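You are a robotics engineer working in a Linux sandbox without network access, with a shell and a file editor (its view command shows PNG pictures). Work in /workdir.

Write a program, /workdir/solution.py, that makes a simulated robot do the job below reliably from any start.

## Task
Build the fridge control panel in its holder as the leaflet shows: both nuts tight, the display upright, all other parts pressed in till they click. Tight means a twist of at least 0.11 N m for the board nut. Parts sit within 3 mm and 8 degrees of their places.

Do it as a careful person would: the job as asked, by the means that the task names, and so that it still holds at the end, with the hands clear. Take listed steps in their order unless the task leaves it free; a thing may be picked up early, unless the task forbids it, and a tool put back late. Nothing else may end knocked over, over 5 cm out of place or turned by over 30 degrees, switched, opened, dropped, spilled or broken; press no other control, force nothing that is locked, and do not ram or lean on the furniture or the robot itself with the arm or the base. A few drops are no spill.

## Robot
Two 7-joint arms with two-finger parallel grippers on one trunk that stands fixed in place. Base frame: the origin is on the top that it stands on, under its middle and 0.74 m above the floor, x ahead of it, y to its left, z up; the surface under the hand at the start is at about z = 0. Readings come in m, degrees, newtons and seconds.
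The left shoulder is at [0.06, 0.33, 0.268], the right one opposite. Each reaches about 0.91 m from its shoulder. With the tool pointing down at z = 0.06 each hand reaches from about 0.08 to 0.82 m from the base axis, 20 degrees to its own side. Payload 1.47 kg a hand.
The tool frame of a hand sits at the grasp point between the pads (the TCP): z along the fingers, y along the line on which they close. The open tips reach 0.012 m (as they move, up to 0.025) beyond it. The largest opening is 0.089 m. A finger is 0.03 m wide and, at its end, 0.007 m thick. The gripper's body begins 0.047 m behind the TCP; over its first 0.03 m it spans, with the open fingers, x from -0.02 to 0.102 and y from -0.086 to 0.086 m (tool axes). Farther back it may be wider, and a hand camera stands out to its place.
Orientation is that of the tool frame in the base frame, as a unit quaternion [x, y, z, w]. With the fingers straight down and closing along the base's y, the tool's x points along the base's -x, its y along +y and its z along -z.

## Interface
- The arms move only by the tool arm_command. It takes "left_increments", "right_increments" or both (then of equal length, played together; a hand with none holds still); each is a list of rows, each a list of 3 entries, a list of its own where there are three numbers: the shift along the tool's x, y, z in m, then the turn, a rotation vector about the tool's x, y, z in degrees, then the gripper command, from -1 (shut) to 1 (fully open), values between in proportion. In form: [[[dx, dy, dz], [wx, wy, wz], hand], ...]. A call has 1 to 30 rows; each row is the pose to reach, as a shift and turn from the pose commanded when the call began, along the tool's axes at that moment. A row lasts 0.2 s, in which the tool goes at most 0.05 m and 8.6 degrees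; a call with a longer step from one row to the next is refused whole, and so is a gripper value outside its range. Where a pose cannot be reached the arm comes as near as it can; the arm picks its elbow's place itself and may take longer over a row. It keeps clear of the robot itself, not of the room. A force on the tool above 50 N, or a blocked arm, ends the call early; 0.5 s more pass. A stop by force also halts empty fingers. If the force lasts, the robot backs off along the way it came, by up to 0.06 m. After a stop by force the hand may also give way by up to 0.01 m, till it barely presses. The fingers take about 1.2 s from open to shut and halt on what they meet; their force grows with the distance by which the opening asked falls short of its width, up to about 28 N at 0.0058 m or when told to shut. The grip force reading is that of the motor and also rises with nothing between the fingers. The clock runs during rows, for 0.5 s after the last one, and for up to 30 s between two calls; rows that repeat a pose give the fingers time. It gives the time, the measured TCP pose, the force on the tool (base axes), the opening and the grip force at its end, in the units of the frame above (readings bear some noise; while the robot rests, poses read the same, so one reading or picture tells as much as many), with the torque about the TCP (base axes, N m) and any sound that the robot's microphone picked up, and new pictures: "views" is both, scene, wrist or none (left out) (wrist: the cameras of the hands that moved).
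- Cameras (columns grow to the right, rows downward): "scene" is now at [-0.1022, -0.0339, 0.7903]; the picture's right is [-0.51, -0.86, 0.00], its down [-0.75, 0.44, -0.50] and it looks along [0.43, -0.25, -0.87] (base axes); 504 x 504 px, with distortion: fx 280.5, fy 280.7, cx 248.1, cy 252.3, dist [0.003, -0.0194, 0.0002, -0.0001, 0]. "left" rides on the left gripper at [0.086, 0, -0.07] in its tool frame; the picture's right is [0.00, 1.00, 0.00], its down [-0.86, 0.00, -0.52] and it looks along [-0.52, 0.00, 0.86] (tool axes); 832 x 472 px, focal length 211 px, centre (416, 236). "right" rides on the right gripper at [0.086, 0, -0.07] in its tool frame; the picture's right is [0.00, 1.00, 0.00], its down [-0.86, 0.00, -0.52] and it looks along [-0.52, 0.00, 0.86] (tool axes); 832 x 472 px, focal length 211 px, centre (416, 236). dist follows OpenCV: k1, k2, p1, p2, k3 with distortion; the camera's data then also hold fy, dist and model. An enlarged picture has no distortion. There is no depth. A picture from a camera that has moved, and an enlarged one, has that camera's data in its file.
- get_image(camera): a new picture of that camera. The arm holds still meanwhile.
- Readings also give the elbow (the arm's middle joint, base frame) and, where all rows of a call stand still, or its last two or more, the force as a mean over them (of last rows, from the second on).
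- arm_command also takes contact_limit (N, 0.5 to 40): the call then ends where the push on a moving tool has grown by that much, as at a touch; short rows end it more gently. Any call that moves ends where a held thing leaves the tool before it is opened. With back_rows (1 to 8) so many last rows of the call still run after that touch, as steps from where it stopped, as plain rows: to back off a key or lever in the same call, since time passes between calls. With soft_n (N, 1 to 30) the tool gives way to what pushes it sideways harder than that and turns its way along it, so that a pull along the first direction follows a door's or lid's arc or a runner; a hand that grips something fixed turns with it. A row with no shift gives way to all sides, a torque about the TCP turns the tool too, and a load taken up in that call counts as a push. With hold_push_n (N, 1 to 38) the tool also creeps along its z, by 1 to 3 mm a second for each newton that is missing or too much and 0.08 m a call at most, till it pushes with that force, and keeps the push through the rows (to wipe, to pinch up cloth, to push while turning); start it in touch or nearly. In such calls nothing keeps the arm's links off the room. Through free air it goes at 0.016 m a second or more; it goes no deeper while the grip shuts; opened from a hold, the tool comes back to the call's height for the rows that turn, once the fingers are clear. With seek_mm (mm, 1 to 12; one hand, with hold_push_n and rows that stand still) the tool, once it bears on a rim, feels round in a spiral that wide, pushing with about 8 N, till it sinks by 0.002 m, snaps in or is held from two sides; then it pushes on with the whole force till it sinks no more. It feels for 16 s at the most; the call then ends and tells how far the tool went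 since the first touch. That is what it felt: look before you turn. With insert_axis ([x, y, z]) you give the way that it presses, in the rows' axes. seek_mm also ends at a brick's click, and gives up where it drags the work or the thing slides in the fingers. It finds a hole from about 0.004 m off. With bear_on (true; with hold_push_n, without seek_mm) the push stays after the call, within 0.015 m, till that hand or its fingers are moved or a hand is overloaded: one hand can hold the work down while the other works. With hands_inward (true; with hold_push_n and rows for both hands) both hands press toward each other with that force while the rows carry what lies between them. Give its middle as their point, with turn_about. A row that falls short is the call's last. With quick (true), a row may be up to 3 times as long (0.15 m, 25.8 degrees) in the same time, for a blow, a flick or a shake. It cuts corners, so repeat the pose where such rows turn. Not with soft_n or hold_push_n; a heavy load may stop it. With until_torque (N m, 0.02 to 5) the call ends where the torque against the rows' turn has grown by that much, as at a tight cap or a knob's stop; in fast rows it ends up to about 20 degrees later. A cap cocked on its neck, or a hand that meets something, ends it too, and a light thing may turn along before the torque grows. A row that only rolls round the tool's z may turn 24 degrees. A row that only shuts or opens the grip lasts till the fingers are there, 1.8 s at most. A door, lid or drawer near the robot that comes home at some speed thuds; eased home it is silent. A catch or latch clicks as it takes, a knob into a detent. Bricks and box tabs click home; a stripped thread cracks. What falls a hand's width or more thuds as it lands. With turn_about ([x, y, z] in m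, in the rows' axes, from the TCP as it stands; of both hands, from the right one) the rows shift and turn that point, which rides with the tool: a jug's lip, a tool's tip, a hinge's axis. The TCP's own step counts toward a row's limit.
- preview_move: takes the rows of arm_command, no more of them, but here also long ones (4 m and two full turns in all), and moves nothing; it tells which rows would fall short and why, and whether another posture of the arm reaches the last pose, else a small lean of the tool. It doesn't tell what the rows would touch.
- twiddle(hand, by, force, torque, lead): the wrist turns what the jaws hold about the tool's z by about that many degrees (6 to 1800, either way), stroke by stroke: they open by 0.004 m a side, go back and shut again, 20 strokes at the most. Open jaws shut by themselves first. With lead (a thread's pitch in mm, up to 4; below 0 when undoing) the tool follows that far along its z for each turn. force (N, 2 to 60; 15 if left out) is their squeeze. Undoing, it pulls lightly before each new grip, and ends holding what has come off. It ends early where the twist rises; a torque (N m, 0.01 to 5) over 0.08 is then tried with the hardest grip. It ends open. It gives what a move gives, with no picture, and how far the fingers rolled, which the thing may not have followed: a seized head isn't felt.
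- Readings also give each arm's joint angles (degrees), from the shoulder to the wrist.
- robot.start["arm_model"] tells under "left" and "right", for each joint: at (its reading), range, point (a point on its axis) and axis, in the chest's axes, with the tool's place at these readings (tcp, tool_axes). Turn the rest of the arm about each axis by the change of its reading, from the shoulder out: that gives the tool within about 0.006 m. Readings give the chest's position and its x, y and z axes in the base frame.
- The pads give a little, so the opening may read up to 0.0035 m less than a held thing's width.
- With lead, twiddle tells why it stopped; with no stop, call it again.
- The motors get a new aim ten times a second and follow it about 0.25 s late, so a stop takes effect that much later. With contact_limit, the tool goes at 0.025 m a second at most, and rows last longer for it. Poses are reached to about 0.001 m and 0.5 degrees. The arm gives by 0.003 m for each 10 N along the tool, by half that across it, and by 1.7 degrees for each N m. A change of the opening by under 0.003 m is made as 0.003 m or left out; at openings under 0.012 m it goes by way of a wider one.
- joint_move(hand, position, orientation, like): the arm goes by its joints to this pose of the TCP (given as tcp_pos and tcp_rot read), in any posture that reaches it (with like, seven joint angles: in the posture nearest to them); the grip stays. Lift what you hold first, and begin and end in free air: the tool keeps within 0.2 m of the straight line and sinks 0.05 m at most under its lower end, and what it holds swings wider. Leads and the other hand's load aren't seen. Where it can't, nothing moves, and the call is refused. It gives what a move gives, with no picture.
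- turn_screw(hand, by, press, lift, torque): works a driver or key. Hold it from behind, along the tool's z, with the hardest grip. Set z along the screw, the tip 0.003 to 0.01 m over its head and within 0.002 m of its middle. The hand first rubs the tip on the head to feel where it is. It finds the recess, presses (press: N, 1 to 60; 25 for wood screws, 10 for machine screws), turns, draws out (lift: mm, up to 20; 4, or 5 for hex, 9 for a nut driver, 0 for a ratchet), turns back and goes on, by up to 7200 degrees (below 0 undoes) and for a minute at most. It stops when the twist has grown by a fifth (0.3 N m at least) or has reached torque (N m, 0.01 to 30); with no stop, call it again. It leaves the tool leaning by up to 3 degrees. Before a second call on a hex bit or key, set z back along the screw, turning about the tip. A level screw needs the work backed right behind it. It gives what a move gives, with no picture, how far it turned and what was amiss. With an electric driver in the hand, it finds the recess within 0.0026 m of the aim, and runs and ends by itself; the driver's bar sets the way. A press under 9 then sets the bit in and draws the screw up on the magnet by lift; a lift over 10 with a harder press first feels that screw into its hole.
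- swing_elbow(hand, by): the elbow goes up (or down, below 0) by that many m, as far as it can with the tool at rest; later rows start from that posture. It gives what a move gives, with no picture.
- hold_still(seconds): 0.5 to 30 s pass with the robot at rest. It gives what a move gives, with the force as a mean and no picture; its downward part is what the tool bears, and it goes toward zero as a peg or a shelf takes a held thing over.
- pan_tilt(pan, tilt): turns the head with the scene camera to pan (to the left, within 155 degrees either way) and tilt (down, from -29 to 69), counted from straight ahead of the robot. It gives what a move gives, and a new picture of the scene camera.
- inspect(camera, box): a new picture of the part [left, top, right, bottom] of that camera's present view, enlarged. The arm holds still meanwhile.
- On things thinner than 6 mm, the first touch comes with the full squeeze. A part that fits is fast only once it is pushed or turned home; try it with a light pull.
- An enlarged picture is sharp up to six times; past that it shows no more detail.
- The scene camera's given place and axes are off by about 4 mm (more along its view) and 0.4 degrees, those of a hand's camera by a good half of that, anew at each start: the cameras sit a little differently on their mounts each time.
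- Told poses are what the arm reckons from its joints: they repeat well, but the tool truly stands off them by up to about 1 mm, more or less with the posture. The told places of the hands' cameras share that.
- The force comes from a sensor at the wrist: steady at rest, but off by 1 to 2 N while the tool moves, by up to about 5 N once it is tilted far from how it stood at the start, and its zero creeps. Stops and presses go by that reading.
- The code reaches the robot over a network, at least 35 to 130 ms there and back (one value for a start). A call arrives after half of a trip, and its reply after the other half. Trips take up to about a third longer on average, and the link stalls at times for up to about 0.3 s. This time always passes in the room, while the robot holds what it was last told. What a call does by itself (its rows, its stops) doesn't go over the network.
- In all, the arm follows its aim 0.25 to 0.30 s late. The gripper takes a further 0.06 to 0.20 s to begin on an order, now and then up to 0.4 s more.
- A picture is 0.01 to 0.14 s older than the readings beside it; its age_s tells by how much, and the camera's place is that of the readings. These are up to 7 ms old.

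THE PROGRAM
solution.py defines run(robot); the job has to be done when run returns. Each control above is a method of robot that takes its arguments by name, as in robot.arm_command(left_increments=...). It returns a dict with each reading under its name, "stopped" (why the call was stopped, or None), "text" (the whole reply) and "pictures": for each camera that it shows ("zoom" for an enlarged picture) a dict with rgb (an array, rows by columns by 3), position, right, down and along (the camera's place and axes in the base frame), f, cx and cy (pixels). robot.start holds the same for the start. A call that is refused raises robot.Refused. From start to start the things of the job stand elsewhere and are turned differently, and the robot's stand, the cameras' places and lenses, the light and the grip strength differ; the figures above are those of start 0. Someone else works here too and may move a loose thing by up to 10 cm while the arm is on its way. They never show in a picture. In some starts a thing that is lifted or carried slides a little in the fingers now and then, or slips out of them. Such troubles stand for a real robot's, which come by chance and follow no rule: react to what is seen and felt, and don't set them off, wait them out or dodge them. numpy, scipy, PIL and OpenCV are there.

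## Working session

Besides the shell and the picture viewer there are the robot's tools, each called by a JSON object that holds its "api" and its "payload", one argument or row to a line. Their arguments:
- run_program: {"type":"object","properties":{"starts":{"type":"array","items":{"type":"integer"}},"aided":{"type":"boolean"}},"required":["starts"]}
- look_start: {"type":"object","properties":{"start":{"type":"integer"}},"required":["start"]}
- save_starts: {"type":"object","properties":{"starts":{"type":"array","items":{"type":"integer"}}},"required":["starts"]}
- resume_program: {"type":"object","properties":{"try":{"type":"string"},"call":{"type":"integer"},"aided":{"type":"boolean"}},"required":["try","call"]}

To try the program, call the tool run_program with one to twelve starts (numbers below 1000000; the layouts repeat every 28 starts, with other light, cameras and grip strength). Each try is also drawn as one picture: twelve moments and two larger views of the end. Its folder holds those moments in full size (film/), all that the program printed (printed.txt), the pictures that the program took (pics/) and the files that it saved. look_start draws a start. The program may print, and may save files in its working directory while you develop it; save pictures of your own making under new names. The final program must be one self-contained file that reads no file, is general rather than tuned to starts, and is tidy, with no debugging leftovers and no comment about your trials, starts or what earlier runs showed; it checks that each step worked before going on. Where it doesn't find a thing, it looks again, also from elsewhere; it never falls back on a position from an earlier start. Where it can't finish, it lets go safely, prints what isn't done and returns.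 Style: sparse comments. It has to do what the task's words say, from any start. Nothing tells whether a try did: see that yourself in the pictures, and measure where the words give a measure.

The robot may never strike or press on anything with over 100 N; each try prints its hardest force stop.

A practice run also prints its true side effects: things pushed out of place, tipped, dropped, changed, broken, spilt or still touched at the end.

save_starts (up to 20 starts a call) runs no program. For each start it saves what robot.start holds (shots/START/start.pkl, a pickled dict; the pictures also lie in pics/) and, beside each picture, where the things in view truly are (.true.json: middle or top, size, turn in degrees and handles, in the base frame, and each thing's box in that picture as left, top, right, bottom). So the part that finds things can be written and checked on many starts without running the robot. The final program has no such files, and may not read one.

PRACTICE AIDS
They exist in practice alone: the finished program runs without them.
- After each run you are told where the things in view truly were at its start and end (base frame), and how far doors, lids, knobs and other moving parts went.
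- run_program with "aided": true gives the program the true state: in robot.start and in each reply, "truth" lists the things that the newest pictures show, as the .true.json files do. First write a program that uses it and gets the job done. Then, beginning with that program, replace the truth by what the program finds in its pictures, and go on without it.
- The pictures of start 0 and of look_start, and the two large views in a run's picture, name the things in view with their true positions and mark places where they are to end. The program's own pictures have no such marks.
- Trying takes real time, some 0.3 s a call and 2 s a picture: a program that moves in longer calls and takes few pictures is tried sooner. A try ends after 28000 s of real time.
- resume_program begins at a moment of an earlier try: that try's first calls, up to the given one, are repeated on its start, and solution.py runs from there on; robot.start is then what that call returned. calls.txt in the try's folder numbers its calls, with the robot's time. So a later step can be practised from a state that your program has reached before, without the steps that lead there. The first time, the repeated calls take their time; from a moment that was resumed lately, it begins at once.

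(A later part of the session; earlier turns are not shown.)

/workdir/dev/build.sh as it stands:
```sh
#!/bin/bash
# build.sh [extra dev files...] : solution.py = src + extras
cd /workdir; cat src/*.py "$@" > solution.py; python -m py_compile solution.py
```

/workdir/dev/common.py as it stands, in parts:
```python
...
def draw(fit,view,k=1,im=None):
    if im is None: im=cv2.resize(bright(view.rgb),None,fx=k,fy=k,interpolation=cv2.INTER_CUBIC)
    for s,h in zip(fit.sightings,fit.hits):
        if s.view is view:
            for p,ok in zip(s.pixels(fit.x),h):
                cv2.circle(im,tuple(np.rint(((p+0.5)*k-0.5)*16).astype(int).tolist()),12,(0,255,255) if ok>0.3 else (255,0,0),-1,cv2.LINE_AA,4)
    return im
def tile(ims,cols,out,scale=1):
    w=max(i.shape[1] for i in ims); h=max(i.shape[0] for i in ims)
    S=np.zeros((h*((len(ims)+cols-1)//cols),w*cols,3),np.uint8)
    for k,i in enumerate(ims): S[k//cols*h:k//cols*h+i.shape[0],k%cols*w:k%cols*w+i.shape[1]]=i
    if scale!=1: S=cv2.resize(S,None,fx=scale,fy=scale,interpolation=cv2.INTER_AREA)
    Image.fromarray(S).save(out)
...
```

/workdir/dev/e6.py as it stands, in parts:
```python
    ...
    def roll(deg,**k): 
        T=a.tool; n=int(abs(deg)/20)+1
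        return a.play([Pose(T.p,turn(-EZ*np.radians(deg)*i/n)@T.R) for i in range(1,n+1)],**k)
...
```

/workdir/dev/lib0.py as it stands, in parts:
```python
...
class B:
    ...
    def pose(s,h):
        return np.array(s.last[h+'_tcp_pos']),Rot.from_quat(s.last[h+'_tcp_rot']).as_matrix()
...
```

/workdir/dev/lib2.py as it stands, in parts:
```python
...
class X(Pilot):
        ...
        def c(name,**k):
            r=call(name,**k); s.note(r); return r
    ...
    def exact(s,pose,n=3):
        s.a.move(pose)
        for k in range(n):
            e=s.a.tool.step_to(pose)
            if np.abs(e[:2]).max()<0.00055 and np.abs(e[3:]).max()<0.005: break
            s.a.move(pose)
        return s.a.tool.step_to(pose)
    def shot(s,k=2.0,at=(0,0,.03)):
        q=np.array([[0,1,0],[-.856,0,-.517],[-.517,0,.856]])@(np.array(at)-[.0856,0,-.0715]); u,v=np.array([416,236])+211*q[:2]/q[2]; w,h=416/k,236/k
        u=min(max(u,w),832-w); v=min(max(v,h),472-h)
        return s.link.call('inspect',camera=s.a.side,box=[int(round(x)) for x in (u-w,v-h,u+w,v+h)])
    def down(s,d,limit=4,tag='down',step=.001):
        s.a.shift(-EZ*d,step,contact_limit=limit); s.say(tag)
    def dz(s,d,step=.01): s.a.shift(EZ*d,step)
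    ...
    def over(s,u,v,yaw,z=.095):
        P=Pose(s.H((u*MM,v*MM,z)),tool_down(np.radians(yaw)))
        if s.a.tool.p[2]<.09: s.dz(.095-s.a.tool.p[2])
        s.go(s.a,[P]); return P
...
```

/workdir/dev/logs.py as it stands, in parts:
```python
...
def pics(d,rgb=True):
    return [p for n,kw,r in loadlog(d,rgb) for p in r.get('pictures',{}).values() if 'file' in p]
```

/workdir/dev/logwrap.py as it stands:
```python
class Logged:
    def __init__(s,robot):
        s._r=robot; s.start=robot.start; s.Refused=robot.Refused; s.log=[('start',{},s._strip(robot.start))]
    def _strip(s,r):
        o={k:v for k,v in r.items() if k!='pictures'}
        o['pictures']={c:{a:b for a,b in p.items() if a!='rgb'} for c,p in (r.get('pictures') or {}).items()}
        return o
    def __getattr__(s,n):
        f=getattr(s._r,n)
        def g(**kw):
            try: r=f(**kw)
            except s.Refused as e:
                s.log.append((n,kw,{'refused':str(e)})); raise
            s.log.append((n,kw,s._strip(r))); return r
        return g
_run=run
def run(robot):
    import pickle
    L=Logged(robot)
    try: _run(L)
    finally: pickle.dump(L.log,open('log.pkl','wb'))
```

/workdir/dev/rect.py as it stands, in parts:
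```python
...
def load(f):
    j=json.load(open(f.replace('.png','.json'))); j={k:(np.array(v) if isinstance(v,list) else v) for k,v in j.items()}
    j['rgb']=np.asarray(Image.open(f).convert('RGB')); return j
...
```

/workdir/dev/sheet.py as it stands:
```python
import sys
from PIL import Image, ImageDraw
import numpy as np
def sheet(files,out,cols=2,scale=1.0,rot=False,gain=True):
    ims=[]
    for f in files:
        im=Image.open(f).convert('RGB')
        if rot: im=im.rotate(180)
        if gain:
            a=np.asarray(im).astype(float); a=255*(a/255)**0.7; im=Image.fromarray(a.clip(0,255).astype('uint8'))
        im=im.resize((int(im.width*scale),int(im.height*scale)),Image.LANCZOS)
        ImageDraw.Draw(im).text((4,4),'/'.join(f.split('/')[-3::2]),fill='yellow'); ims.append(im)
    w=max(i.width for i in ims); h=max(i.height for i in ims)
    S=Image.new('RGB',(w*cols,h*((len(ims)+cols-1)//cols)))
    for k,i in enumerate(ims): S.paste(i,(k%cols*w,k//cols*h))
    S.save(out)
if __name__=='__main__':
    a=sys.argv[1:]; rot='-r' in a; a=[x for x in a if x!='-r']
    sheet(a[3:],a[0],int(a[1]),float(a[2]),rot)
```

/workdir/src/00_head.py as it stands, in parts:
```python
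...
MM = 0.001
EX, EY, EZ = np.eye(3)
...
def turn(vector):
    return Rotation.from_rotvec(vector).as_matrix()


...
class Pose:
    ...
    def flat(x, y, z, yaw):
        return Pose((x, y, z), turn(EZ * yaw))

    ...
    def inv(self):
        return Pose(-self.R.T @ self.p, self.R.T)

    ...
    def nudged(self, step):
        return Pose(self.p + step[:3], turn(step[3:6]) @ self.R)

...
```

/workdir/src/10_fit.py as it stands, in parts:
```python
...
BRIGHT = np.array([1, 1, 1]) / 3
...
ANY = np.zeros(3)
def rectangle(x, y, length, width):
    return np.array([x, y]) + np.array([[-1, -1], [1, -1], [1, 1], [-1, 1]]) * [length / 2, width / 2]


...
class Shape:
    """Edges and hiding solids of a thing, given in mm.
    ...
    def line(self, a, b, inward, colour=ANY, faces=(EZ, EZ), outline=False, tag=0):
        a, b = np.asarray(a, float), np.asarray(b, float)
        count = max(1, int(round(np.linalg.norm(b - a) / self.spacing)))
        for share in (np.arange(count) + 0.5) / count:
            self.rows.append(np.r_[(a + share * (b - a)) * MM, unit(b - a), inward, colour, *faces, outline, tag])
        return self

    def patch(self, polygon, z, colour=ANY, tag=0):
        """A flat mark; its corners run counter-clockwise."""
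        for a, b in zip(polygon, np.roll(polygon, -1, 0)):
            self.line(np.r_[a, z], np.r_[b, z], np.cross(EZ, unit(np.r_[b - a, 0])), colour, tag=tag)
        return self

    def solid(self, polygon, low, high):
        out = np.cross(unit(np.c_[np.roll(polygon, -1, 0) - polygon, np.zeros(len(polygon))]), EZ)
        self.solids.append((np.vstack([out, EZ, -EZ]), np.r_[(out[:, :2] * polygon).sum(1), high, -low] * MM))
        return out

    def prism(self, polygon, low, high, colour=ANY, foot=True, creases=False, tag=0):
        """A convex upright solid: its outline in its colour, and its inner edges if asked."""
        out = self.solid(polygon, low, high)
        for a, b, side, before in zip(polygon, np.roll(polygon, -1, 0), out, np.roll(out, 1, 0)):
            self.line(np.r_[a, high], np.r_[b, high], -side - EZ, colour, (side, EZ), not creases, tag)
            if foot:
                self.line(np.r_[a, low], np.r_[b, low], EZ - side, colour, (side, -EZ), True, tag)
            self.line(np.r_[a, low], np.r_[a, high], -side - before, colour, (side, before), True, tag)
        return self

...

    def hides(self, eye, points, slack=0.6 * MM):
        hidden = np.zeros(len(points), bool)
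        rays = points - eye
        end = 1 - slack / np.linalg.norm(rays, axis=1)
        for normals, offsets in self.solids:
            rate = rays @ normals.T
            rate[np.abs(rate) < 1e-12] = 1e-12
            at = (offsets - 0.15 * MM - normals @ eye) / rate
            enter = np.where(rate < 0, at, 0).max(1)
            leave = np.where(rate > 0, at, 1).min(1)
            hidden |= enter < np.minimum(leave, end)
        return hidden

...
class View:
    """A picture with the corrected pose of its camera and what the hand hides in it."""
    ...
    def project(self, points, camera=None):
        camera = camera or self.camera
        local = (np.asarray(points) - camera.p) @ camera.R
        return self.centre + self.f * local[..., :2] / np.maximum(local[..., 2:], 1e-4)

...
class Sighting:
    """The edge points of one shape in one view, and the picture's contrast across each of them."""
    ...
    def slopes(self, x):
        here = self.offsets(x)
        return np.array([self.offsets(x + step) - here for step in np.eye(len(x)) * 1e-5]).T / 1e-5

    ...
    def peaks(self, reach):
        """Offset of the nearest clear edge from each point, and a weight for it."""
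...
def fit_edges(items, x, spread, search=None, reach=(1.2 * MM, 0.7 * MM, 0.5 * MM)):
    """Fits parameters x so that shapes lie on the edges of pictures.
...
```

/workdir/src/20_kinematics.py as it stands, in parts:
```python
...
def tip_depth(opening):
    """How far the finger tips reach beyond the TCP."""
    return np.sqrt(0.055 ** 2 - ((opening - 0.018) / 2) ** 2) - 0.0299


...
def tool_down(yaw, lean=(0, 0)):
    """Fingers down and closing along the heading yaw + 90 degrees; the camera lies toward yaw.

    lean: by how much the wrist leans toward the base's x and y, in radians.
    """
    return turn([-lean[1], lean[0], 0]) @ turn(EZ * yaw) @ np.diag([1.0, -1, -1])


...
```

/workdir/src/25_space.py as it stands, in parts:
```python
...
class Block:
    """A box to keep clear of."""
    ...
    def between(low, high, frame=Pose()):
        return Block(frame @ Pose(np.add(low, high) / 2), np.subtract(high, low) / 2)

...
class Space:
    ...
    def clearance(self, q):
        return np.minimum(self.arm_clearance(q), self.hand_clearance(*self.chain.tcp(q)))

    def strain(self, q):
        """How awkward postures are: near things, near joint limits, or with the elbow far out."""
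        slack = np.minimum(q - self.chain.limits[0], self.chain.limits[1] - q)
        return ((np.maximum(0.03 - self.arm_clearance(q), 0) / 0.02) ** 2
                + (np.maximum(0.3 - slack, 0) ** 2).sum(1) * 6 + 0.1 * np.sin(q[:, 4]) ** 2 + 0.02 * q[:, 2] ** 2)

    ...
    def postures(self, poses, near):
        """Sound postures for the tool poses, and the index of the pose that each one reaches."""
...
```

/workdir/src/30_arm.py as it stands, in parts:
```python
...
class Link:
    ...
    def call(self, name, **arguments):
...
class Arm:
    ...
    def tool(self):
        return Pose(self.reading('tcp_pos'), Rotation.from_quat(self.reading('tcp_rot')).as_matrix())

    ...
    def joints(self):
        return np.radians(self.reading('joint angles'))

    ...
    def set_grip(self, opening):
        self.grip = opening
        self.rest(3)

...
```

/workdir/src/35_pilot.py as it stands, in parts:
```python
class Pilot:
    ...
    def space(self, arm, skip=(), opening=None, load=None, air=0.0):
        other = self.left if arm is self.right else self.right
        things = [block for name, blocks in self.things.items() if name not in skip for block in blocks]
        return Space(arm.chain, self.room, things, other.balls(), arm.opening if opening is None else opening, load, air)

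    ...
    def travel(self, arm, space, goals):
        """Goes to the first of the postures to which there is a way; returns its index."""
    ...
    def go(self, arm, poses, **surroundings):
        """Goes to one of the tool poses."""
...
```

View /tmp/s.png

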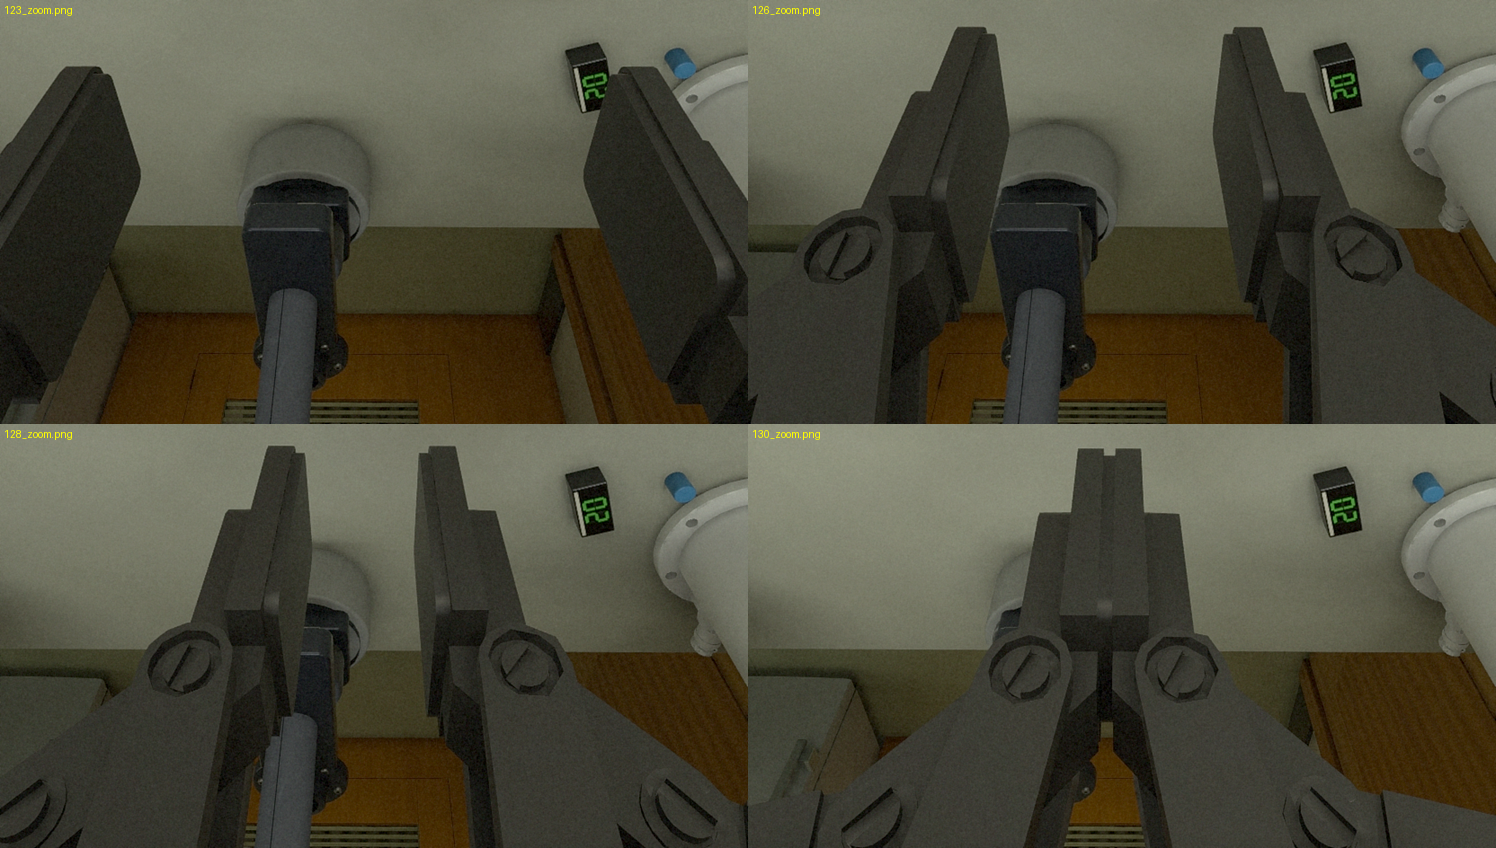

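```bash
cd /workdir/runs/016_start6/pics; python /workdir/dev/sheet.py /tmp/s.png 3 0.6 045_zoom.png 052_zoom.png 058_zoom.png 061_zoom.png 069_zoom.png 081_zoom.png 097_zoom.png 100_zoom.png 209_zoom.png 212_zoom.png 230_zoom.png 241_zoom.png 246_zoom.png 250_zoom.png 256_zoom.png
```

```text
(no output)
```

View /tmp/s.png

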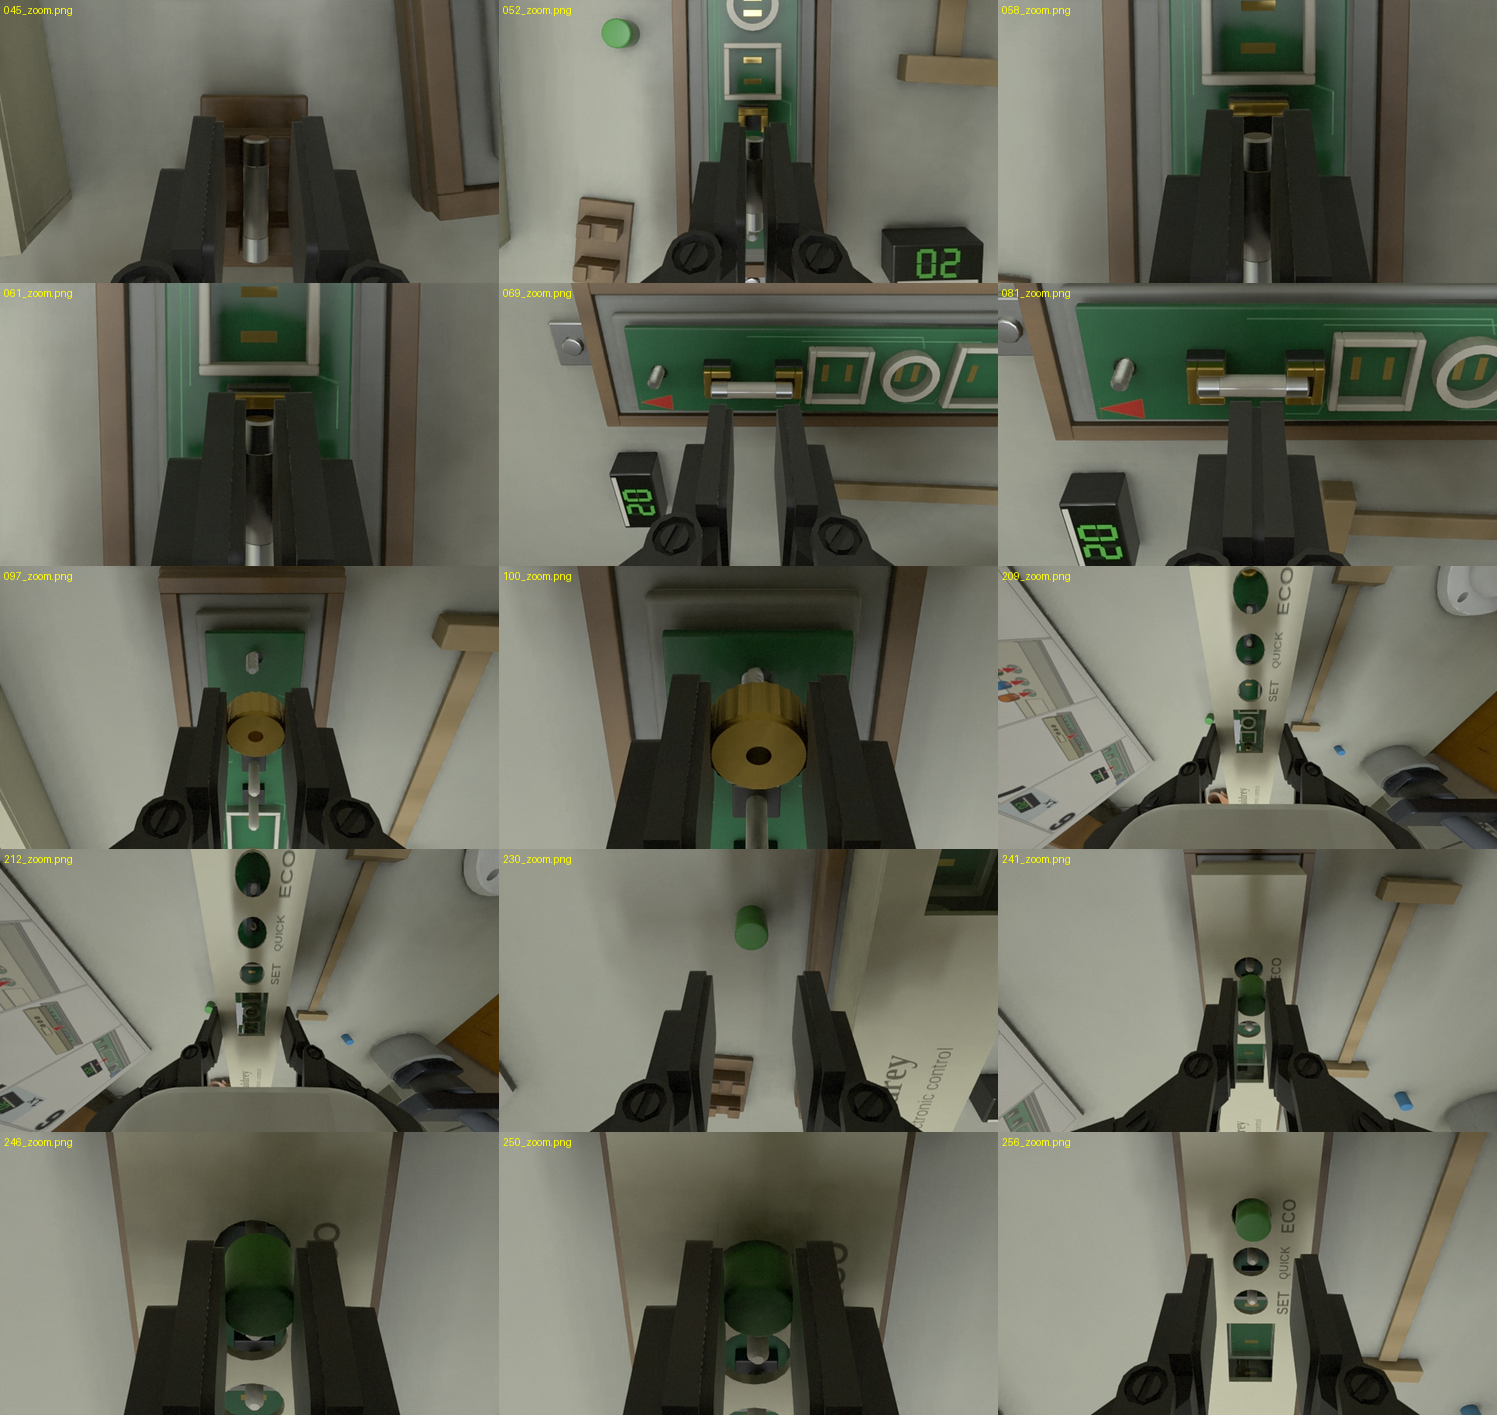

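```bash
cd /workdir; python - <<'E'
import re
p='src/10_fit.py'; s=open(p).read()
old=s[s.index("    def prism("):s.index("    def hides(")]
new='''    def prism(self, polygon, low, high, colour=ANY, foot=True, creases=False, bevel=0.0, tag=0):
        """A convex upright solid: its outline in its colour, and its inner edges if asked."""
        out = self.solid(polygon, low, high)
        for a, b, side, before in zip(polygon, np.roll(polygon, -1, 0), out, np.roll(out, 1, 0)):
            corner = (side + before) * (1 - side @ before)
            edges = [(np.r_[a, high], np.r_[b, high], EZ, side + EZ), (np.r_[a, low], np.r_[a, high], before, corner),
                     (np.r_[a, low], np.r_[b, low], -EZ, side - EZ)]
            for start, end, face, outward in edges[:2 + foot]:
                self.line(start - bevel * outward, end - bevel * outward, -side - face, colour, (side, face),
                          not (creases and face is EZ), tag)
        return self

    def socket(self, inner, outer, low, high, tag=0):
        """A pale rim."""
        self.patch(outer, high, ANY, tag).patch(inner, high, -BRIGHT, tag)
        step = max(1, len(inner) // 8)
        for k in range(0, len(inner), step):
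            self.solid(np.array([inner[k - step], outer[k - step], outer[k], inner[k]]), low, high)
        return self

    def add(self, other, pose=Pose()):
        for row in other.rows:
            vectors = row[:18].reshape(6, 3) @ pose.R.T
            self.rows.append(np.r_[vectors[0] + pose.p, *vectors[1:3], row[9:12], *vectors[4:], row[18:]])
        self.solids += [(normals @ pose.R.T, offsets + normals @ pose.R.T @ pose.p) for normals, offsets in other.solids]
        return self

    def done(self):
        rows = np.array(self.rows)
        self.points, self.tangents, self.inward, self.colour, self.face_a, self.face_b = np.split(rows[:, :18], 6, 1)
        self.outline, self.tag = rows[:, 18] > 0, rows[:, 19].astype(int)
        return self

'''
open(p,'w').write(s.replace(old,new))
E
cat >> dev/dims.py <<'E'
def general(make,dims,x0,spread,rounds=(.002,.0015,.001,.0007,.0005,.0005),fixed=(),dim_spread=2.0,x=None):
    """make(**dims) -> list of (view,shape,place)"""
    dims=dict(dims); names=[n for n in dims if n not in fixed]; nd=len(names); d0=np.array([dims[n] for n in names]); x0=np.array(x0,float); x=x0.copy() if x is None else np.array(x)
    sp=np.r_[[dim_spread]*nd,spread]
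    for far in rounds:
        I=make(**dims); D=[]
        for n in names:
            for e in (1e-4,-1e-4):
                I2=make(**{**dims,n:dims[n]+e})
                if all(a[1].points.shape==b[1].points.shape for a,b in zip(I,I2)): break
            D.append([(b[1].points-a[1].points)/e for a,b in zip(I,I2)])
        rows=[];F=[];W=[];N=[]
        for k,(v,S,place) in enumerate(I):
            s=Sighting(v,S,place,x,far)
            if not len(s.index): continue
            f,w=s.peaks(far); J=np.zeros((len(f),nd+len(x))); J[:,nd:]=s.slopes(x); p,c=place(x,v)
            for i in range(nd): J[:,i]=((v.project(p(s.points+D[i][k][s.index]*0.01),c)-s.origin)*s.normal).sum(1)/0.01
            rows.append(J);F.append(f);W.append(w);N.append(np.maximum(.3*far/s.pixel,.5))
        J=np.vstack(rows);F=np.concatenate(F);W=np.concatenate(W);N=np.concatenate(N); st=np.zeros(nd+len(x))
        off=np.r_[d0-[dims[n] for n in names],x0-x]
        for _ in range(8):
            m=F-J@st; w=0.3*W/(N**2+m**2)*N**2/(N**2+.25*m**2); H=J.T@(w[:,None]*J)+np.diag(1/sp**2)
            st=np.linalg.solve(H,J.T@(w*F)+off/sp**2)
        for i,n in enumerate(names): dims[n]+=st[i]
        x=x+st[nd:]
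    sd=np.sqrt(np.diag(np.linalg.inv(H)))
    print(' '.join(f'{n}={dims[n]:.2f}({sd[i]:.2f})' for i,n in enumerate(names)))
    fit=fit_edges(make(**dims),x,np.full(len(x),1e-7),reach=(.0005,))
    print('scores',[round(float(h.mean()),2) for h in fit.hits])
    return dims,x,sd[nd:],fit
def toolof(p,side='right'):
    r=p['reading']; return Pose(r[side+'_tcp_pos'],Rotation.from_quat(r[side+'_tcp_rot']).as_matrix())
E
cat > dev/m5.py <<'E'
from dims import *
ps=[p for p in pics('runs/006_start0') if p['file'][-12:-9] in('123','126','128','130')]
for p in ps:
    T=toolof(p); c=T.inv()@View(p).told; print(p['reading']['right_opening'],p['f'],c.p,c.R[:,2],c.R[:,0])
CAM=Pose((.0856,0,-.0715),np.c_[[0,1,0],[-.8559,0,-.5172],[-.5172,0,.8559]])
def fingers(o,px,pz,py,bx,by,kx,ky,kz):
    f=Shape(1.0)
    f.prism(rectangle(0,py/2,2*px,py),pz,36,-BRIGHT); f.prism(rectangle(0,(py+by)/2,2*bx,by-py),0,38,-BRIGHT); f.prism(rectangle(0,(by+ky)/2,2*kx,ky-by),kz,34,-BRIGHT)
    S=Shape(1.0)
    for a in (0,np.pi): S.add(f,Pose(R=turn(EZ*a))@Pose((0,o/2,0)))
    return S.done()
V=[View(p) for p in ps]
def make(**d):
    I=[]
    for k,(p,v) in enumerate(zip(ps,V)):
        o=p['reading']['right_opening']; T=toolof(p)@Pose((0,0,tip_depth(o)),np.diag([1.,-1,-1]))
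        I.append((v,fingers(o,**d),lambda x,v,T=T:(T,v.told@Pose().nudged(x))))
    return I
if __name__=='__main__':
    m=np.array([2.4,-1.2,6.4,3,-.6,-2.4])*1e-3
    d,x,sd,fit=general(make,dict(px=15,pz=.5,py=1.5,bx=16,by=6.5,kx=8,ky=12,kz=7),m,[.0004,.0003,.0003,.001,.001,.002],rounds=(.003,.003,.002,.0015,.001,.0007,.0005,.0004))
    print(x*1e3,sd*1e3)
    tile([draw(fit,v) for v in V],2,'/tmp/s.png',.9)
E
python dev/m5.py
```

```text
0.0887 635.7 [ 0.0854  0.0003 -0.0717] [-0.5163  0.0015  0.8564] [ 0.0009  1.     -0.0012]
0.0444 635.7 [ 0.0854  0.0003 -0.0716] [-0.5163  0.0015  0.8564] [ 0.0009  1.     -0.0012]
0.0224 635.7 [ 0.0854  0.0003 -0.0716] [-0.5163  0.0014  0.8564] [ 0.0009  1.     -0.0011]
0.0 635.7 [ 0.0854  0.0003 -0.0716] [-0.5163  0.0014  0.8564] [ 0.0009  1.     -0.0011]
px=14.86(0.05) pz=-0.19(0.07) py=2.26(0.03) bx=15.05(0.06) by=7.08(0.03) kx=10.10(0.12) ky=12.63(0.04) kz=12.49(0.15)
scores [0.54, 0.7, 0.67, 0.32]
[ 1.9848 -0.8189  7.8927  3.1879 -1.0693 -0.5168] [0.0665 0.0981 0.0696 0.8914 0.5481 0.5452]
```

View /tmp/s.png

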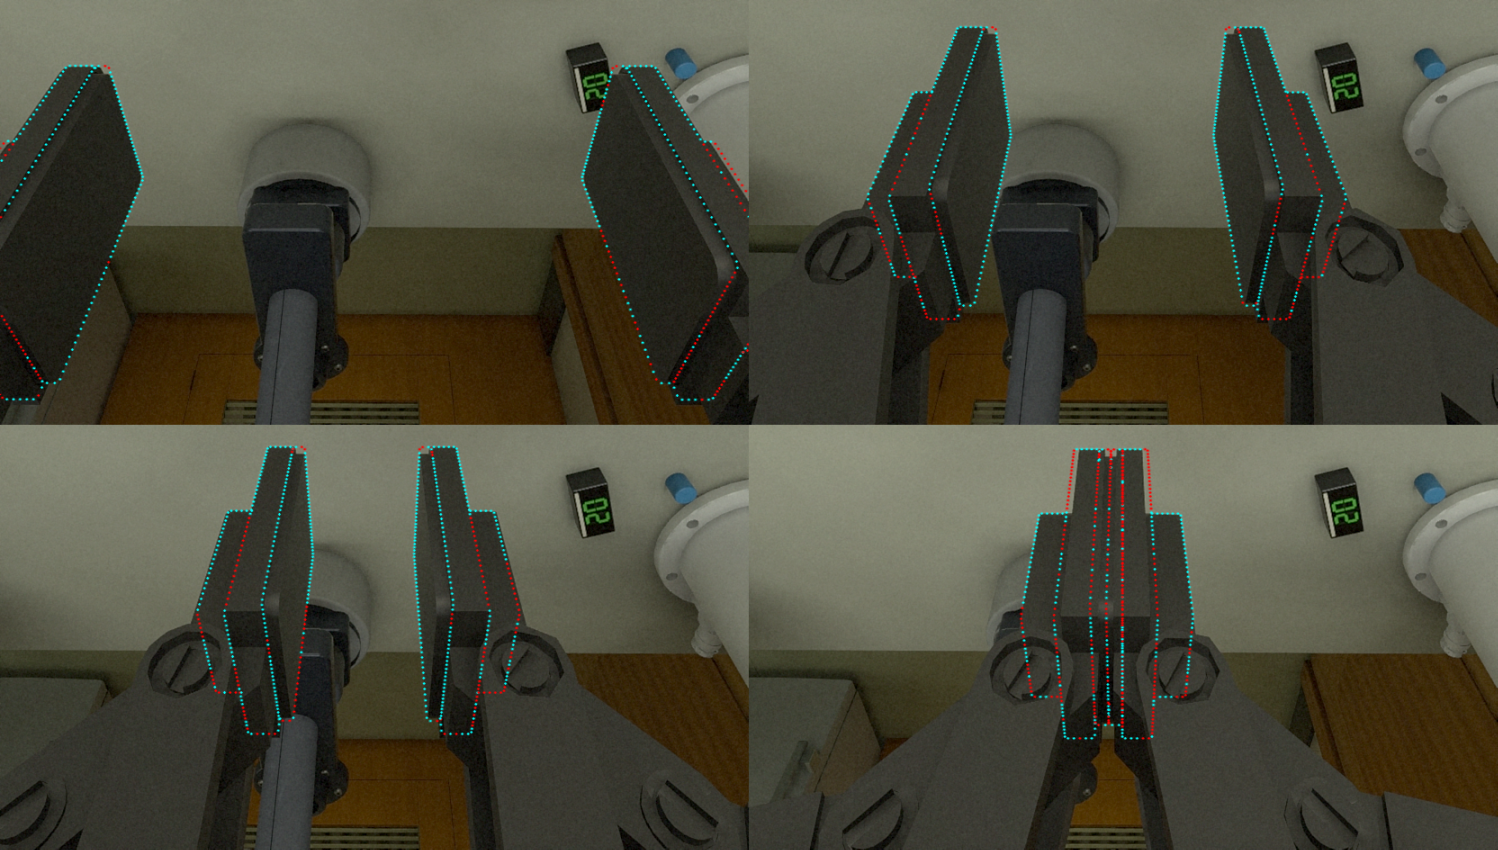

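```bash
cd /workdir; cat runs/016_start6/pics/097_zoom.json; echo; cat > dev/m5.py <<'E'
from dims import *
ps=[p for p in pics('runs/006_start0') if p['file'][-12:-9] in('123','126','128','130')]
CAM=Pose((.0856,0,-.0715),np.c_[[0,1,0],[-.8559,0,-.5172],[-.5172,0,.8559]])
def fingers(o,px,pz,py,bx,by,kx,ky,kz,**k):
    f=Shape(1.0)
    f.prism(rectangle(0,py/2,2*px,py),pz,36,-BRIGHT); f.prism(rectangle(0,(py+by)/2,2*bx,by-py),0,38,-BRIGHT); f.prism(rectangle(0,(by+ky)/2,2*kx,ky-by),kz,34,-BRIGHT)
    S=Shape(1.0)
    for a in (0,np.pi): S.add(f,Pose(R=turn(EZ*a))@Pose((0,o/2,0)))
    return S.done()
V=[View(p) for p in ps]
def make(**d):
    I=[]
    for k,(p,v) in enumerate(zip(ps,V)):
        o=p['reading']['right_opening']; T=v.told@CAM.inv()@Pose((0,0,tip_depth(o)),np.diag([1.,-1,-1]))
        I.append((v,fingers(o+d.get(f'o{k}',0)*MM,**d),lambda x,v,T=T:(T,v.told@Pose().nudged(x))))
    return I
if __name__=='__main__':
  for kx,kz in((8,14.5),(6.5,16)):
    m=np.array([2.2,-1.0,7,3,-.6,-1.4])*1e-3
    d,x,sd,fit=general(make,dict(px=15,pz=0,py=2.2,bx=15,by=7,kx=kx,ky=13,kz=kz,o3=-1.5),m,[.002,.002,.002,.001,.001,.002],rounds=(.001,.001,.001,.0007,.0005,.0004,.0003))
    print(x*1e3,sd*1e3)
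  tile([draw(fit,v) for v in V],2,'/tmp/s.png',.9)
E
python dev/m5.py; python - <<'E'
import sys; sys.path.insert(0,'/workdir/dev')
from dims import *
for side in ('right','left'):
  C=[]
  for s in range(28):
    st=pickle.load(open(f'/workdir/shots/{s}/start.pkl','rb')); p=st['pictures'][side]; p['reading']=st
    c=toolof(p,side).inv()@View(p).told; C.append(np.r_[c.p,c.R[:,2],c.R[:,0]])
  print(np.mean(C,0).round(5),np.std(C,0).round(5))
E
```

```text
{"position": [0.3141, -0.3887, 0.1664], "right": [-1.0, 0.0012, -0.0013], "down": [0.0003, 0.8555, 0.5178], "along": [0.0017, 0.5178, -0.8555], "f": 631.2, "cx": 416.0, "cy": 135.7, "age_s": 0.022}
px=15.30(0.04) pz=-1.31(0.06) py=1.96(0.02) bx=15.30(0.04) by=6.86(0.02) kx=7.15(0.09) ky=13.88(0.04) kz=12.36(0.15) o3=-1.73(0.04)
scores [0.6, 0.7, 0.66, 0.47]
[ 2.4122 -0.8008  9.1286  3.3348 -0.322  -0.5288] [0.0502 0.0899 0.0602 0.8685 0.4305 0.3721]
px=15.31(0.04) pz=-1.34(0.06) py=1.95(0.02) bx=15.32(0.04) by=6.85(0.02) kx=6.19(0.15) ky=11.98(0.05) kz=16.29(0.25) o3=-1.72(0.05)
scores [0.61, 0.64, 0.62, 0.43]
[ 2.4044 -0.8312  9.1655  3.1652 -0.2675 -0.492 ] [0.0521 0.0914 0.0618 0.8771 0.4436 0.3886]
[ 0.0857  0.     -0.0714 -0.5172  0.0003  0.8559 -0.      1.     -0.0003] [0.0002 0.0002 0.0002 0.0009 0.001  0.0005 0.0011 0.     0.0009]
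[ 0.0856 -0.0001 -0.0703 -0.5171  0.0002  0.8559  0.0001  1.     -0.0002] [0.0006 0.0008 0.0002 0.0008 0.001  0.0004 0.0008 0.     0.0011]
```

```bash
cd /workdir; cat > dev/e10.py <<'E'

def run(robot):
    T={t['name']:t for t in robot.start['truth']}
    b=X(robot,T['panel back plate']['centre'][1]); a=b.a; tags=[]
    def look(tag,p,k):
        c=(a.tool@Pose((.0856,0,-.0715))).p; b.shot(k,a.tool.inv()(np.array(p))); tags.append(tag)
    def fing():
        for o in (.0887,.05,.02):
            a.set_grip(o); b.shot(3,(0,0,.005)); tags.append('fingers')
    b.things={'all':[Block.between((0.1,-1,0),(.6,1,.055))]}
    b.go(b.left,[Pose((.33,.33,.42),tool_down(np.pi))])
    fing(); a.set_grip(.0887)
    def rolls(tag,c,z,k,h,yaws=(-180,-90,0,90)):
        sp=b.space(a,air=.005)
        q,_=sp.postures([Pose((c[0],c[1],z),tool_down(np.pi))],a.joints)
        if not len(q): print('no',tag); return
        q=q[np.argmin(sp.strain(q))]
        for j7 in (-135,-45,45,135)[::1 if a.joints[6]<0 else -1]:
            g=q.copy(); g[6]=np.radians(j7)
            if sp.clearance(g[None])[0]<0: continue
            b.travel(a,sp,[g]); look(tag,(c[0],c[1],h),k)
    rolls('holder',b.H((-.12,0,0)),.11,2,.02)
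    rolls('holder',b.H((.12,0,0)),.11,2,.02)
    for u in (60,-60):
        a.set_grip(0); b.over(u,0,0,.1); b.exact(Pose(b.H((u*MM,0,.056)),tool_down(0))); b.down(.012,3,'touch'); look('touch',b.H((u*MM,0,.02)),1.5); b.dz(.05)
    fing(); a.set_grip(.0887)
    if abs(T['circuit board']['centre'][0]-.206)<.002:
        for n in ('relay','buzzer','number display','green key cap','board nut','fuse'):
            t=b.T['nuts'][0] if n=='board nut' else b.T[n]
            rolls(n,t['centre'],.08,5,.008)
        c=Pose.flat(*b.T['panel cover']['centre'][:2],0,-np.pi/2)
        for u in (120,40,-110): rolls('cover',c((u*MM,-.01,0)),.14,2,.034)
        c=Pose.flat(.206,-.202,0,np.radians(-93))
        for u in (-98,78): rolls('board',c((u*MM,.02,0)),.1,3,.02)
    for p in ((.36,b.hy,.2),(.36,b.hy+.15,.25)):
        a.set_grip(0); b.go(a,[Pose(p,tool_down(np.pi,(-.6,0)))]); b.link.call('get_image',camera='right'); tags.append('leaflet')
    import json; json.dump(tags,open('tags.json','w'))
E
dev/build.sh dev/model_const.py dev/lib2.py dev/e10.py dev/logwrap.py
```

```text
(no output)
```

{"api": "run_program", "payload": {
  "starts": [6,3,22],
  "aided": true
}}

```text
start 6: the program crashed; ended at 145 s after 115 calls; force stops 1, the hardest at 65 N; side effects: none; picture: runs/017_start6/film.png
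truly, at the start (base frame, m): circuit board middle [0.206, -0.202, 0.025], turned -93.0 degrees; board nut middle [0.343, 0.073, 0.006], turned -178.0 degrees; board nut middle [0.397, -0.254, 0.006], turned 67.0 degrees; fuse middle [0.399, -0.004, 0.015], turned -97.0 degrees; relay middle [0.301, 0.118, 0.009], turned -88.0 degrees; buzzer middle [0.413, -0.438, 0.009], turned -105.0 degrees; number display middle [0.217, 0.0, 0.009], turned -179.0 degrees; panel cover middle [0.48, -0.165, 0.017], turned -90.0 degrees; orange key cap middle [0.279, -0.449, 0.008], turned -87.0 degrees; blue key cap middle [0.127, -0.041, 0.008], turned -81.0 degrees; green key cap middle [0.382, -0.121, 0.008], turned 115.0 degrees; fuse rest middle [0.399, -0.004, 0.007], turned -97.0 degrees; panel back plate middle [0.315, -0.165, 0.026], turned -90.0 degrees; board rest middle [0.206, -0.202, 0.006], turned -93.0 degrees; leaflet middle [0.646, -0.198, 0.133], turned -85.0 degrees; dishcloth middle [0.391, 0.224, 0.016], its own corners [[0.37, 0.206, 0.001], [0.388, 0.119, 0.009], [0.335, 0.232, 0.035], [0.481, 0.317, 0.001]], 32% lying open
truly, at the end (base frame, m): circuit board middle [0.206, -0.202, 0.025], turned -93.0 degrees; board nut middle [0.343, 0.073, 0.006], turned -178.0 degrees; board nut middle [0.397, -0.254, 0.006], turned 67.0 degrees; fuse middle [0.399, -0.004, 0.015], turned -97.0 degrees; relay middle [0.301, 0.118, 0.009], turned -88.0 degrees; buzzer middle [0.413, -0.438, 0.009], turned -105.0 degrees; number display middle [0.217, 0.0, 0.009], turned -179.0 degrees; panel cover middle [0.48, -0.165, 0.017], turned -90.0 degrees; orange key cap middle [0.279, -0.449, 0.008], turned -87.0 degrees; blue key cap middle [0.127, -0.041, 0.008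], turned -81.0 degrees; green key cap middle [0.382, -0.121, 0.008], turned 115.0 degrees; leaflet middle [0.646, -0.198, 0.133], turned -85.0 degrees; scouring block middle [0.265, 0.346, 0.039], turned 0.0 degrees; mist bottle middle [0.265, 0.417, 0.056], turned -90.0 degrees; dishcloth middle [0.391, 0.224, 0.016], its own corners [[0.37, 0.206, 0.001], [0.388, 0.119, 0.009], [0.335, 0.232, 0.035], [0.481, 0.317, 0.001]], 32% lying open; drip cup middle [0.265, 0.488, 0.022], turned -90.0 degrees
touch      t45.3 uvz[59.9  0.3 50.7] lean[-0.  -0.1] F[-0.3, -0.1, 0.7] M[0.0, -0.02, 0.0] o0.0 g21.7 stopped in row 8 (right hand): the force on the tool changed by as muc 
touch      t57.1 uvz[-60.8   0.4  50.9] lean[-0.1  0.3] F[-0.2, -0.1, 0.3] M[0.0, -0.04, 0.0] o0.0 g22.4 stopped in row 8 (right hand): the force on the tool changed by as muc 
no buzzer
Traceback (most recent call last):
  File "solution.py", line 884, in run
    try: _run(L)
         ~~~~^^^
  File "solution.py", line 859, in run
    for u in (120,40,-110): rolls('cover',c((u*MM,-.01,0)),.14,2,.034)
                            ~~~~~^^^^^^^^^^^^^^^^^^^^^^^^^^^^^^^^^^^^^
  File "solution.py", line 848, in rolls
    b.travel(a,sp,[g]); look(tag,(c[0],c[1],h),k)
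    ~~~~~~~~^^^^^^^^^^
  File "solution.py", line 751, in travel
    if self.drive(arm, space, route):
       ~~~~~~~~~~^^^^^^^^^^^^^^^^^^^
  File "solution.py", line 740, in drive
    arm.swing(aim)
    ~~~~~~~~~^^^^^
  File "solution.py", line 714, in swing
    raise Trouble(f'the {self.side} arm was stopped on its way')
<run_path>.Trouble: the right arm was stopped on its way

start 3: the program ran to its end; ended at 79 s after 60 calls; force stops 0; side effects: none; picture: runs/017_start3/film.png
truly, at the start (base frame, m): circuit board middle [0.22, -0.165, 0.025], turned -90.0 degrees; board nut middle [0.169, -0.318, 0.006], turned 63.0 degrees; board nut middle [0.272, -0.478, 0.006], turned 170.0 degrees; fuse middle [0.426, -0.024, 0.015], turned -92.0 degrees; relay middle [0.217, 0.05, 0.009], turned -63.0 degrees; buzzer middle [0.303, 0.063, 0.009], turned -151.0 degrees; number display middle [0.154, -0.162, 0.009], turned -7.0 degrees; panel cover middle [0.448, -0.239, 0.017], turned -92.0 degrees; blue key cap middle [0.569, -0.403, 0.008], turned -104.0 degrees; fuse rest middle [0.426, -0.024, 0.007], turned -92.0 degrees; panel back plate middle [0.315, -0.165, 0.026], turned -90.0 degrees; leaflet middle [0.653, -0.157, 0.133], turned -90.0 degrees; board rest middle [0.22, -0.165, 0.006], turned -90.0 degrees; dishcloth middle [0.391, 0.224, 0.016], its own corners [[0.37, 0.205, 0.001], [0.388, 0.119, 0.009], [0.335, 0.232, 0.035], [0.481, 0.317, 0.001]], 32% lying open
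truly, at the end (base frame, m): circuit board middle [0.22, -0.165, 0.025], turned -90.0 degrees; board nut middle [0.169, -0.318, 0.006], turned 63.0 degrees; board nut middle [0.272, -0.478, 0.006], turned 170.0 degrees; fuse middle [0.426, -0.024, 0.015], turned -92.0 degrees; relay middle [0.217, 0.05, 0.009], turned -63.0 degrees; buzzer middle [0.303, 0.063, 0.009], turned -151.0 degrees; number display middle [0.154, -0.162, 0.009], turned -7.0 degrees; panel cover middle [0.448, -0.239, 0.017], turned -92.0 degrees; orange key cap middle [0.158, -0.274, 0.008], turned 90.0 degrees; blue key cap middle [0.569, -0.403, 0.008], turned -104.0 degrees; green key cap middle [0.124, -0.119, 0.008], turned -1.0 degrees; fuse rest middle [0.426, -0.024, 0.007], turned -92.0 degrees; panel back plate middle [0.315, -0.165, 0.026], turned -90.0 degrees; board rest middle [0.22, -0.165, 0.006], turned -90.0 degrees; dishcloth middle [0.391, 0.224, 0.016], its own corners [[0.37, 0.205, 0.001], [0.388, 0.119, 0.009], [0.335, 0.232, 0.035], [0.481, 0.317, 0.001]], 32% lying open; leaflet middle [0.653, -0.157, 0.133], turned -90.0 degrees
touch      t46.2 uvz[59.9  0.2 50.2] lean[0.  0.2] F[-0.2, -0.1, 0.8] M[-0.03, 0.0, 0.0] o0.0 g23.0 stopped in row 9 (right hand): the force on the tool changed by as muc 
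touch      t58.3 uvz[-60.2  -0.5  50.2] lean[-0.  -0.1] F[0.3, 0.6, 0.1] M[-0.06, 0.04, 0.0] o0.0 g22.3 stopped in row 9 (right hand): the force on the tool changed by as muc

start 22: the program ran to its end; ended at 81 s after 63 calls; force stops 0; side effects: none; picture: runs/017_start22/film.png
truly, at the start (base frame, m): circuit board middle [0.2, -0.126, 0.025], turned -92.0 degrees; board nut middle [0.274, 0.086, 0.006], turned 123.0 degrees; fuse middle [0.36, 0.062, 0.015], turned -84.0 degrees; relay middle [0.23, 0.162, 0.009], turned 110.0 degrees; buzzer middle [0.138, -0.124, 0.009], turned 148.0 degrees; number display middle [0.204, -0.335, 0.009], turned 106.0 degrees; panel cover middle [0.482, -0.201, 0.017], turned -92.0 degrees; orange key cap middle [0.319, -0.392, 0.008], turned -27.0 degrees; blue key cap middle [0.416, -0.071, 0.008], turned 121.0 degrees; green key cap middle [0.271, -0.374, 0.008], turned -161.0 degrees; leaflet middle [0.641, -0.095, 0.133], turned -88.0 degrees; fuse rest middle [0.361, 0.062, 0.007], turned -84.0 degrees; panel back plate middle [0.315, -0.165, 0.026], turned -90.0 degrees; board rest middle [0.2, -0.126, 0.006], turned -92.0 degrees; dishcloth middle [0.391, 0.224, 0.016], its own corners [[0.37, 0.206, 0.001], [0.388, 0.119, 0.009], [0.335, 0.232, 0.035], [0.481, 0.317, 0.001]], 32% lying open
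truly, at the end (base frame, m): circuit board middle [0.2, -0.126, 0.025], turned -92.0 degrees; board nut middle [0.274, 0.086, 0.006], turned 123.0 degrees; board nut middle [0.113, -0.226, 0.006], turned -19.0 degrees; fuse middle [0.36, 0.062, 0.015], turned -84.0 degrees; buzzer middle [0.138, -0.124, 0.009], turned 148.0 degrees; panel cover middle [0.482, -0.201, 0.017], turned -92.0 degrees; orange key cap middle [0.319, -0.392, 0.008], turned -27.0 degrees; blue key cap middle [0.416, -0.071, 0.008], turned 121.0 degrees; fuse rest middle [0.361, 0.062, 0.007], turned -84.0 degrees; panel back plate middle [0.316, -0.165, 0.026], turned -90.0 degrees; board rest middle [0.2, -0.126, 0.006], turned -92.0 degrees; leaflet middle [0.641, -0.095, 0.133], turned -88.0 degrees; dishcloth middle [0.391, 0.224, 0.016], its own corners [[0.37, 0.206, 0.001], [0.388, 0.119, 0.009], [0.335, 0.232, 0.035], [0.481, 0.317, 0.001]], 32% lying open; scouring block middle [0.265, 0.346, 0.039], turned 0.0 degrees; mist bottle middle [0.265, 0.417, 0.056], turned -90.0 degrees; drip cup middle [0.265, 0.488, 0.022], turned -90.0 degrees
touch      t49.2 uvz[60.3 -0.1 50.6] lean[-0.3  0.3] F[-0.3, 0.2, 0.5] M[-0.01, -0.03, 0.0] o0.0 g22.2 stopped in row 8 (right hand): the force on the tool changed by as muc 
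touch      t60.1 uvz[-60.4  -0.2  50.6] lean[-0.2 -0.1] F[0.2, 0.2, 0.7] M[-0.01, -0.02, -0.01] o0.0 g22.0 stopped in row 8 (right hand): the force on the tool changed by as muc
```

```bash
cd /workdir; ls -la --time-style=full-iso runs/017_start*/printed.txt; python - <<'E'
import pickle
L=pickle.load(open('runs/017_start6/log.pkl','rb'))
for n,k,r in L[-3:]:
    print(n,k); print('\n'.join(l[:300] for l in r.get('text','').split('\n') if not l.startswith(('left','chest'))))
E
```

```text
-rw-r--r-- 1 agent agent  354 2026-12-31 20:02:31.727640640 +0000 runs/017_start22/printed.txt
-rw-r--r-- 1 agent agent  348 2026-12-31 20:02:28.616122736 +0000 runs/017_start3/printed.txt
-rw-r--r-- 1 agent agent 1340 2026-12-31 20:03:46.424977805 +0000 runs/017_start6/printed.txt
joint_move {'hand': 'right', 'position': [0.7369814624940396, -0.13453109722543383, 0.4696340277872554], 'orientation': [-0.23220061384557444, 0.49893876630346806, -0.2091993433171756, 0.808318388486229], 'like': [17.696829166151392, 34.10892258583768, 2.28450008529652, 99.13280381661978, 8.582286215694532, -67.11163456027495, 132.34255424391134]}
time: 141.9
right_tcp_pos: [0.7368, -0.1346, 0.4699]
right_tcp_rot: [-0.233, 0.498, -0.21, 0.809]
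right_contact_force: [-0.5, -0.3, 0.2]
right_moment: [-0.16, 0.04, -0.02]
right_opening: 0.0887
right_gripper_force: 0.1
right_joint angles: [19.6, 34.1, -0.5, 99.2, 8.7, -67.1, 133.8]
right_elbow: [0.2559, -0.261, 0.4809]
head pan, tilt: [-23.6, 62.3]
joint_move {'hand': 'right', 'position': [0.7439310687076341, -0.28312036016389314, 0.41580656894339385], 'orientation': [0.10351548691358368, 0.6609641038701511, -0.18077490603553195, 0.7209240117460483], 'like': [11.293658332302781, 33.21784517167536, 12.86900017059304, 95.86560763323958, 49.56457243138907, -64.42326912054992, 132.3851084878226]}
time: 143.5
right_tcp_pos: [0.744, -0.2833, 0.4156]
right_tcp_rot: [0.102, 0.662, -0.18, 0.721]
right_contact_force: [-0.5, -0.3, 0.5]
right_moment: [-0.1, 0.06, 0.05]
right_opening: 0.0887
right_gripper_force: 0.0
right_joint angles: [10.8, 33.1, 13.4, 96.1, 49.2, -64.4, 132.4]
right_elbow: [0.2569, -0.28, 0.4849]
head pan, tilt: [-23.6, 62.3]
joint_move {'hand': 'right', 'position': [0.6880422073873771, -0.41046774686848375, 0.3958980966436117], 'orientation': [0.4566625824824217, 0.6768261290491827, -0.0947840650467856, 0.569545132373187], 'like': [-1.7725069571377337, 27.751648217182776, 23.39072489850596, 83.94690417722697, 91.05776695724539, -62.23141226137887, 126.76483815763086]}
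time: 144.9
right_tcp_pos: [0.7298, -0.329, 0.4133]
right_tcp_rot: [0.261, 0.693, -0.133, 0.659]
right_contact_force: [1.6, 2.2, 0.1]
right_moment: [-0.15, 0.05, 0.04]
right_opening: 0.0887
right_gripper_force: 0.1
right_joint angles: [8.2, 30.8, 17.4, 88.8, 70.2, -61.1, 128.3]
right_elbow: [0.2489, -0.2871, 0.494]
head pan, tilt: [-23.6, 62.3]
stops so far: 1, the hardest at 65 N
stopped (right hand): the force on the tool passed its limit at 65 N (the readings are from after the stop); the commanded pose is now the measured one
```

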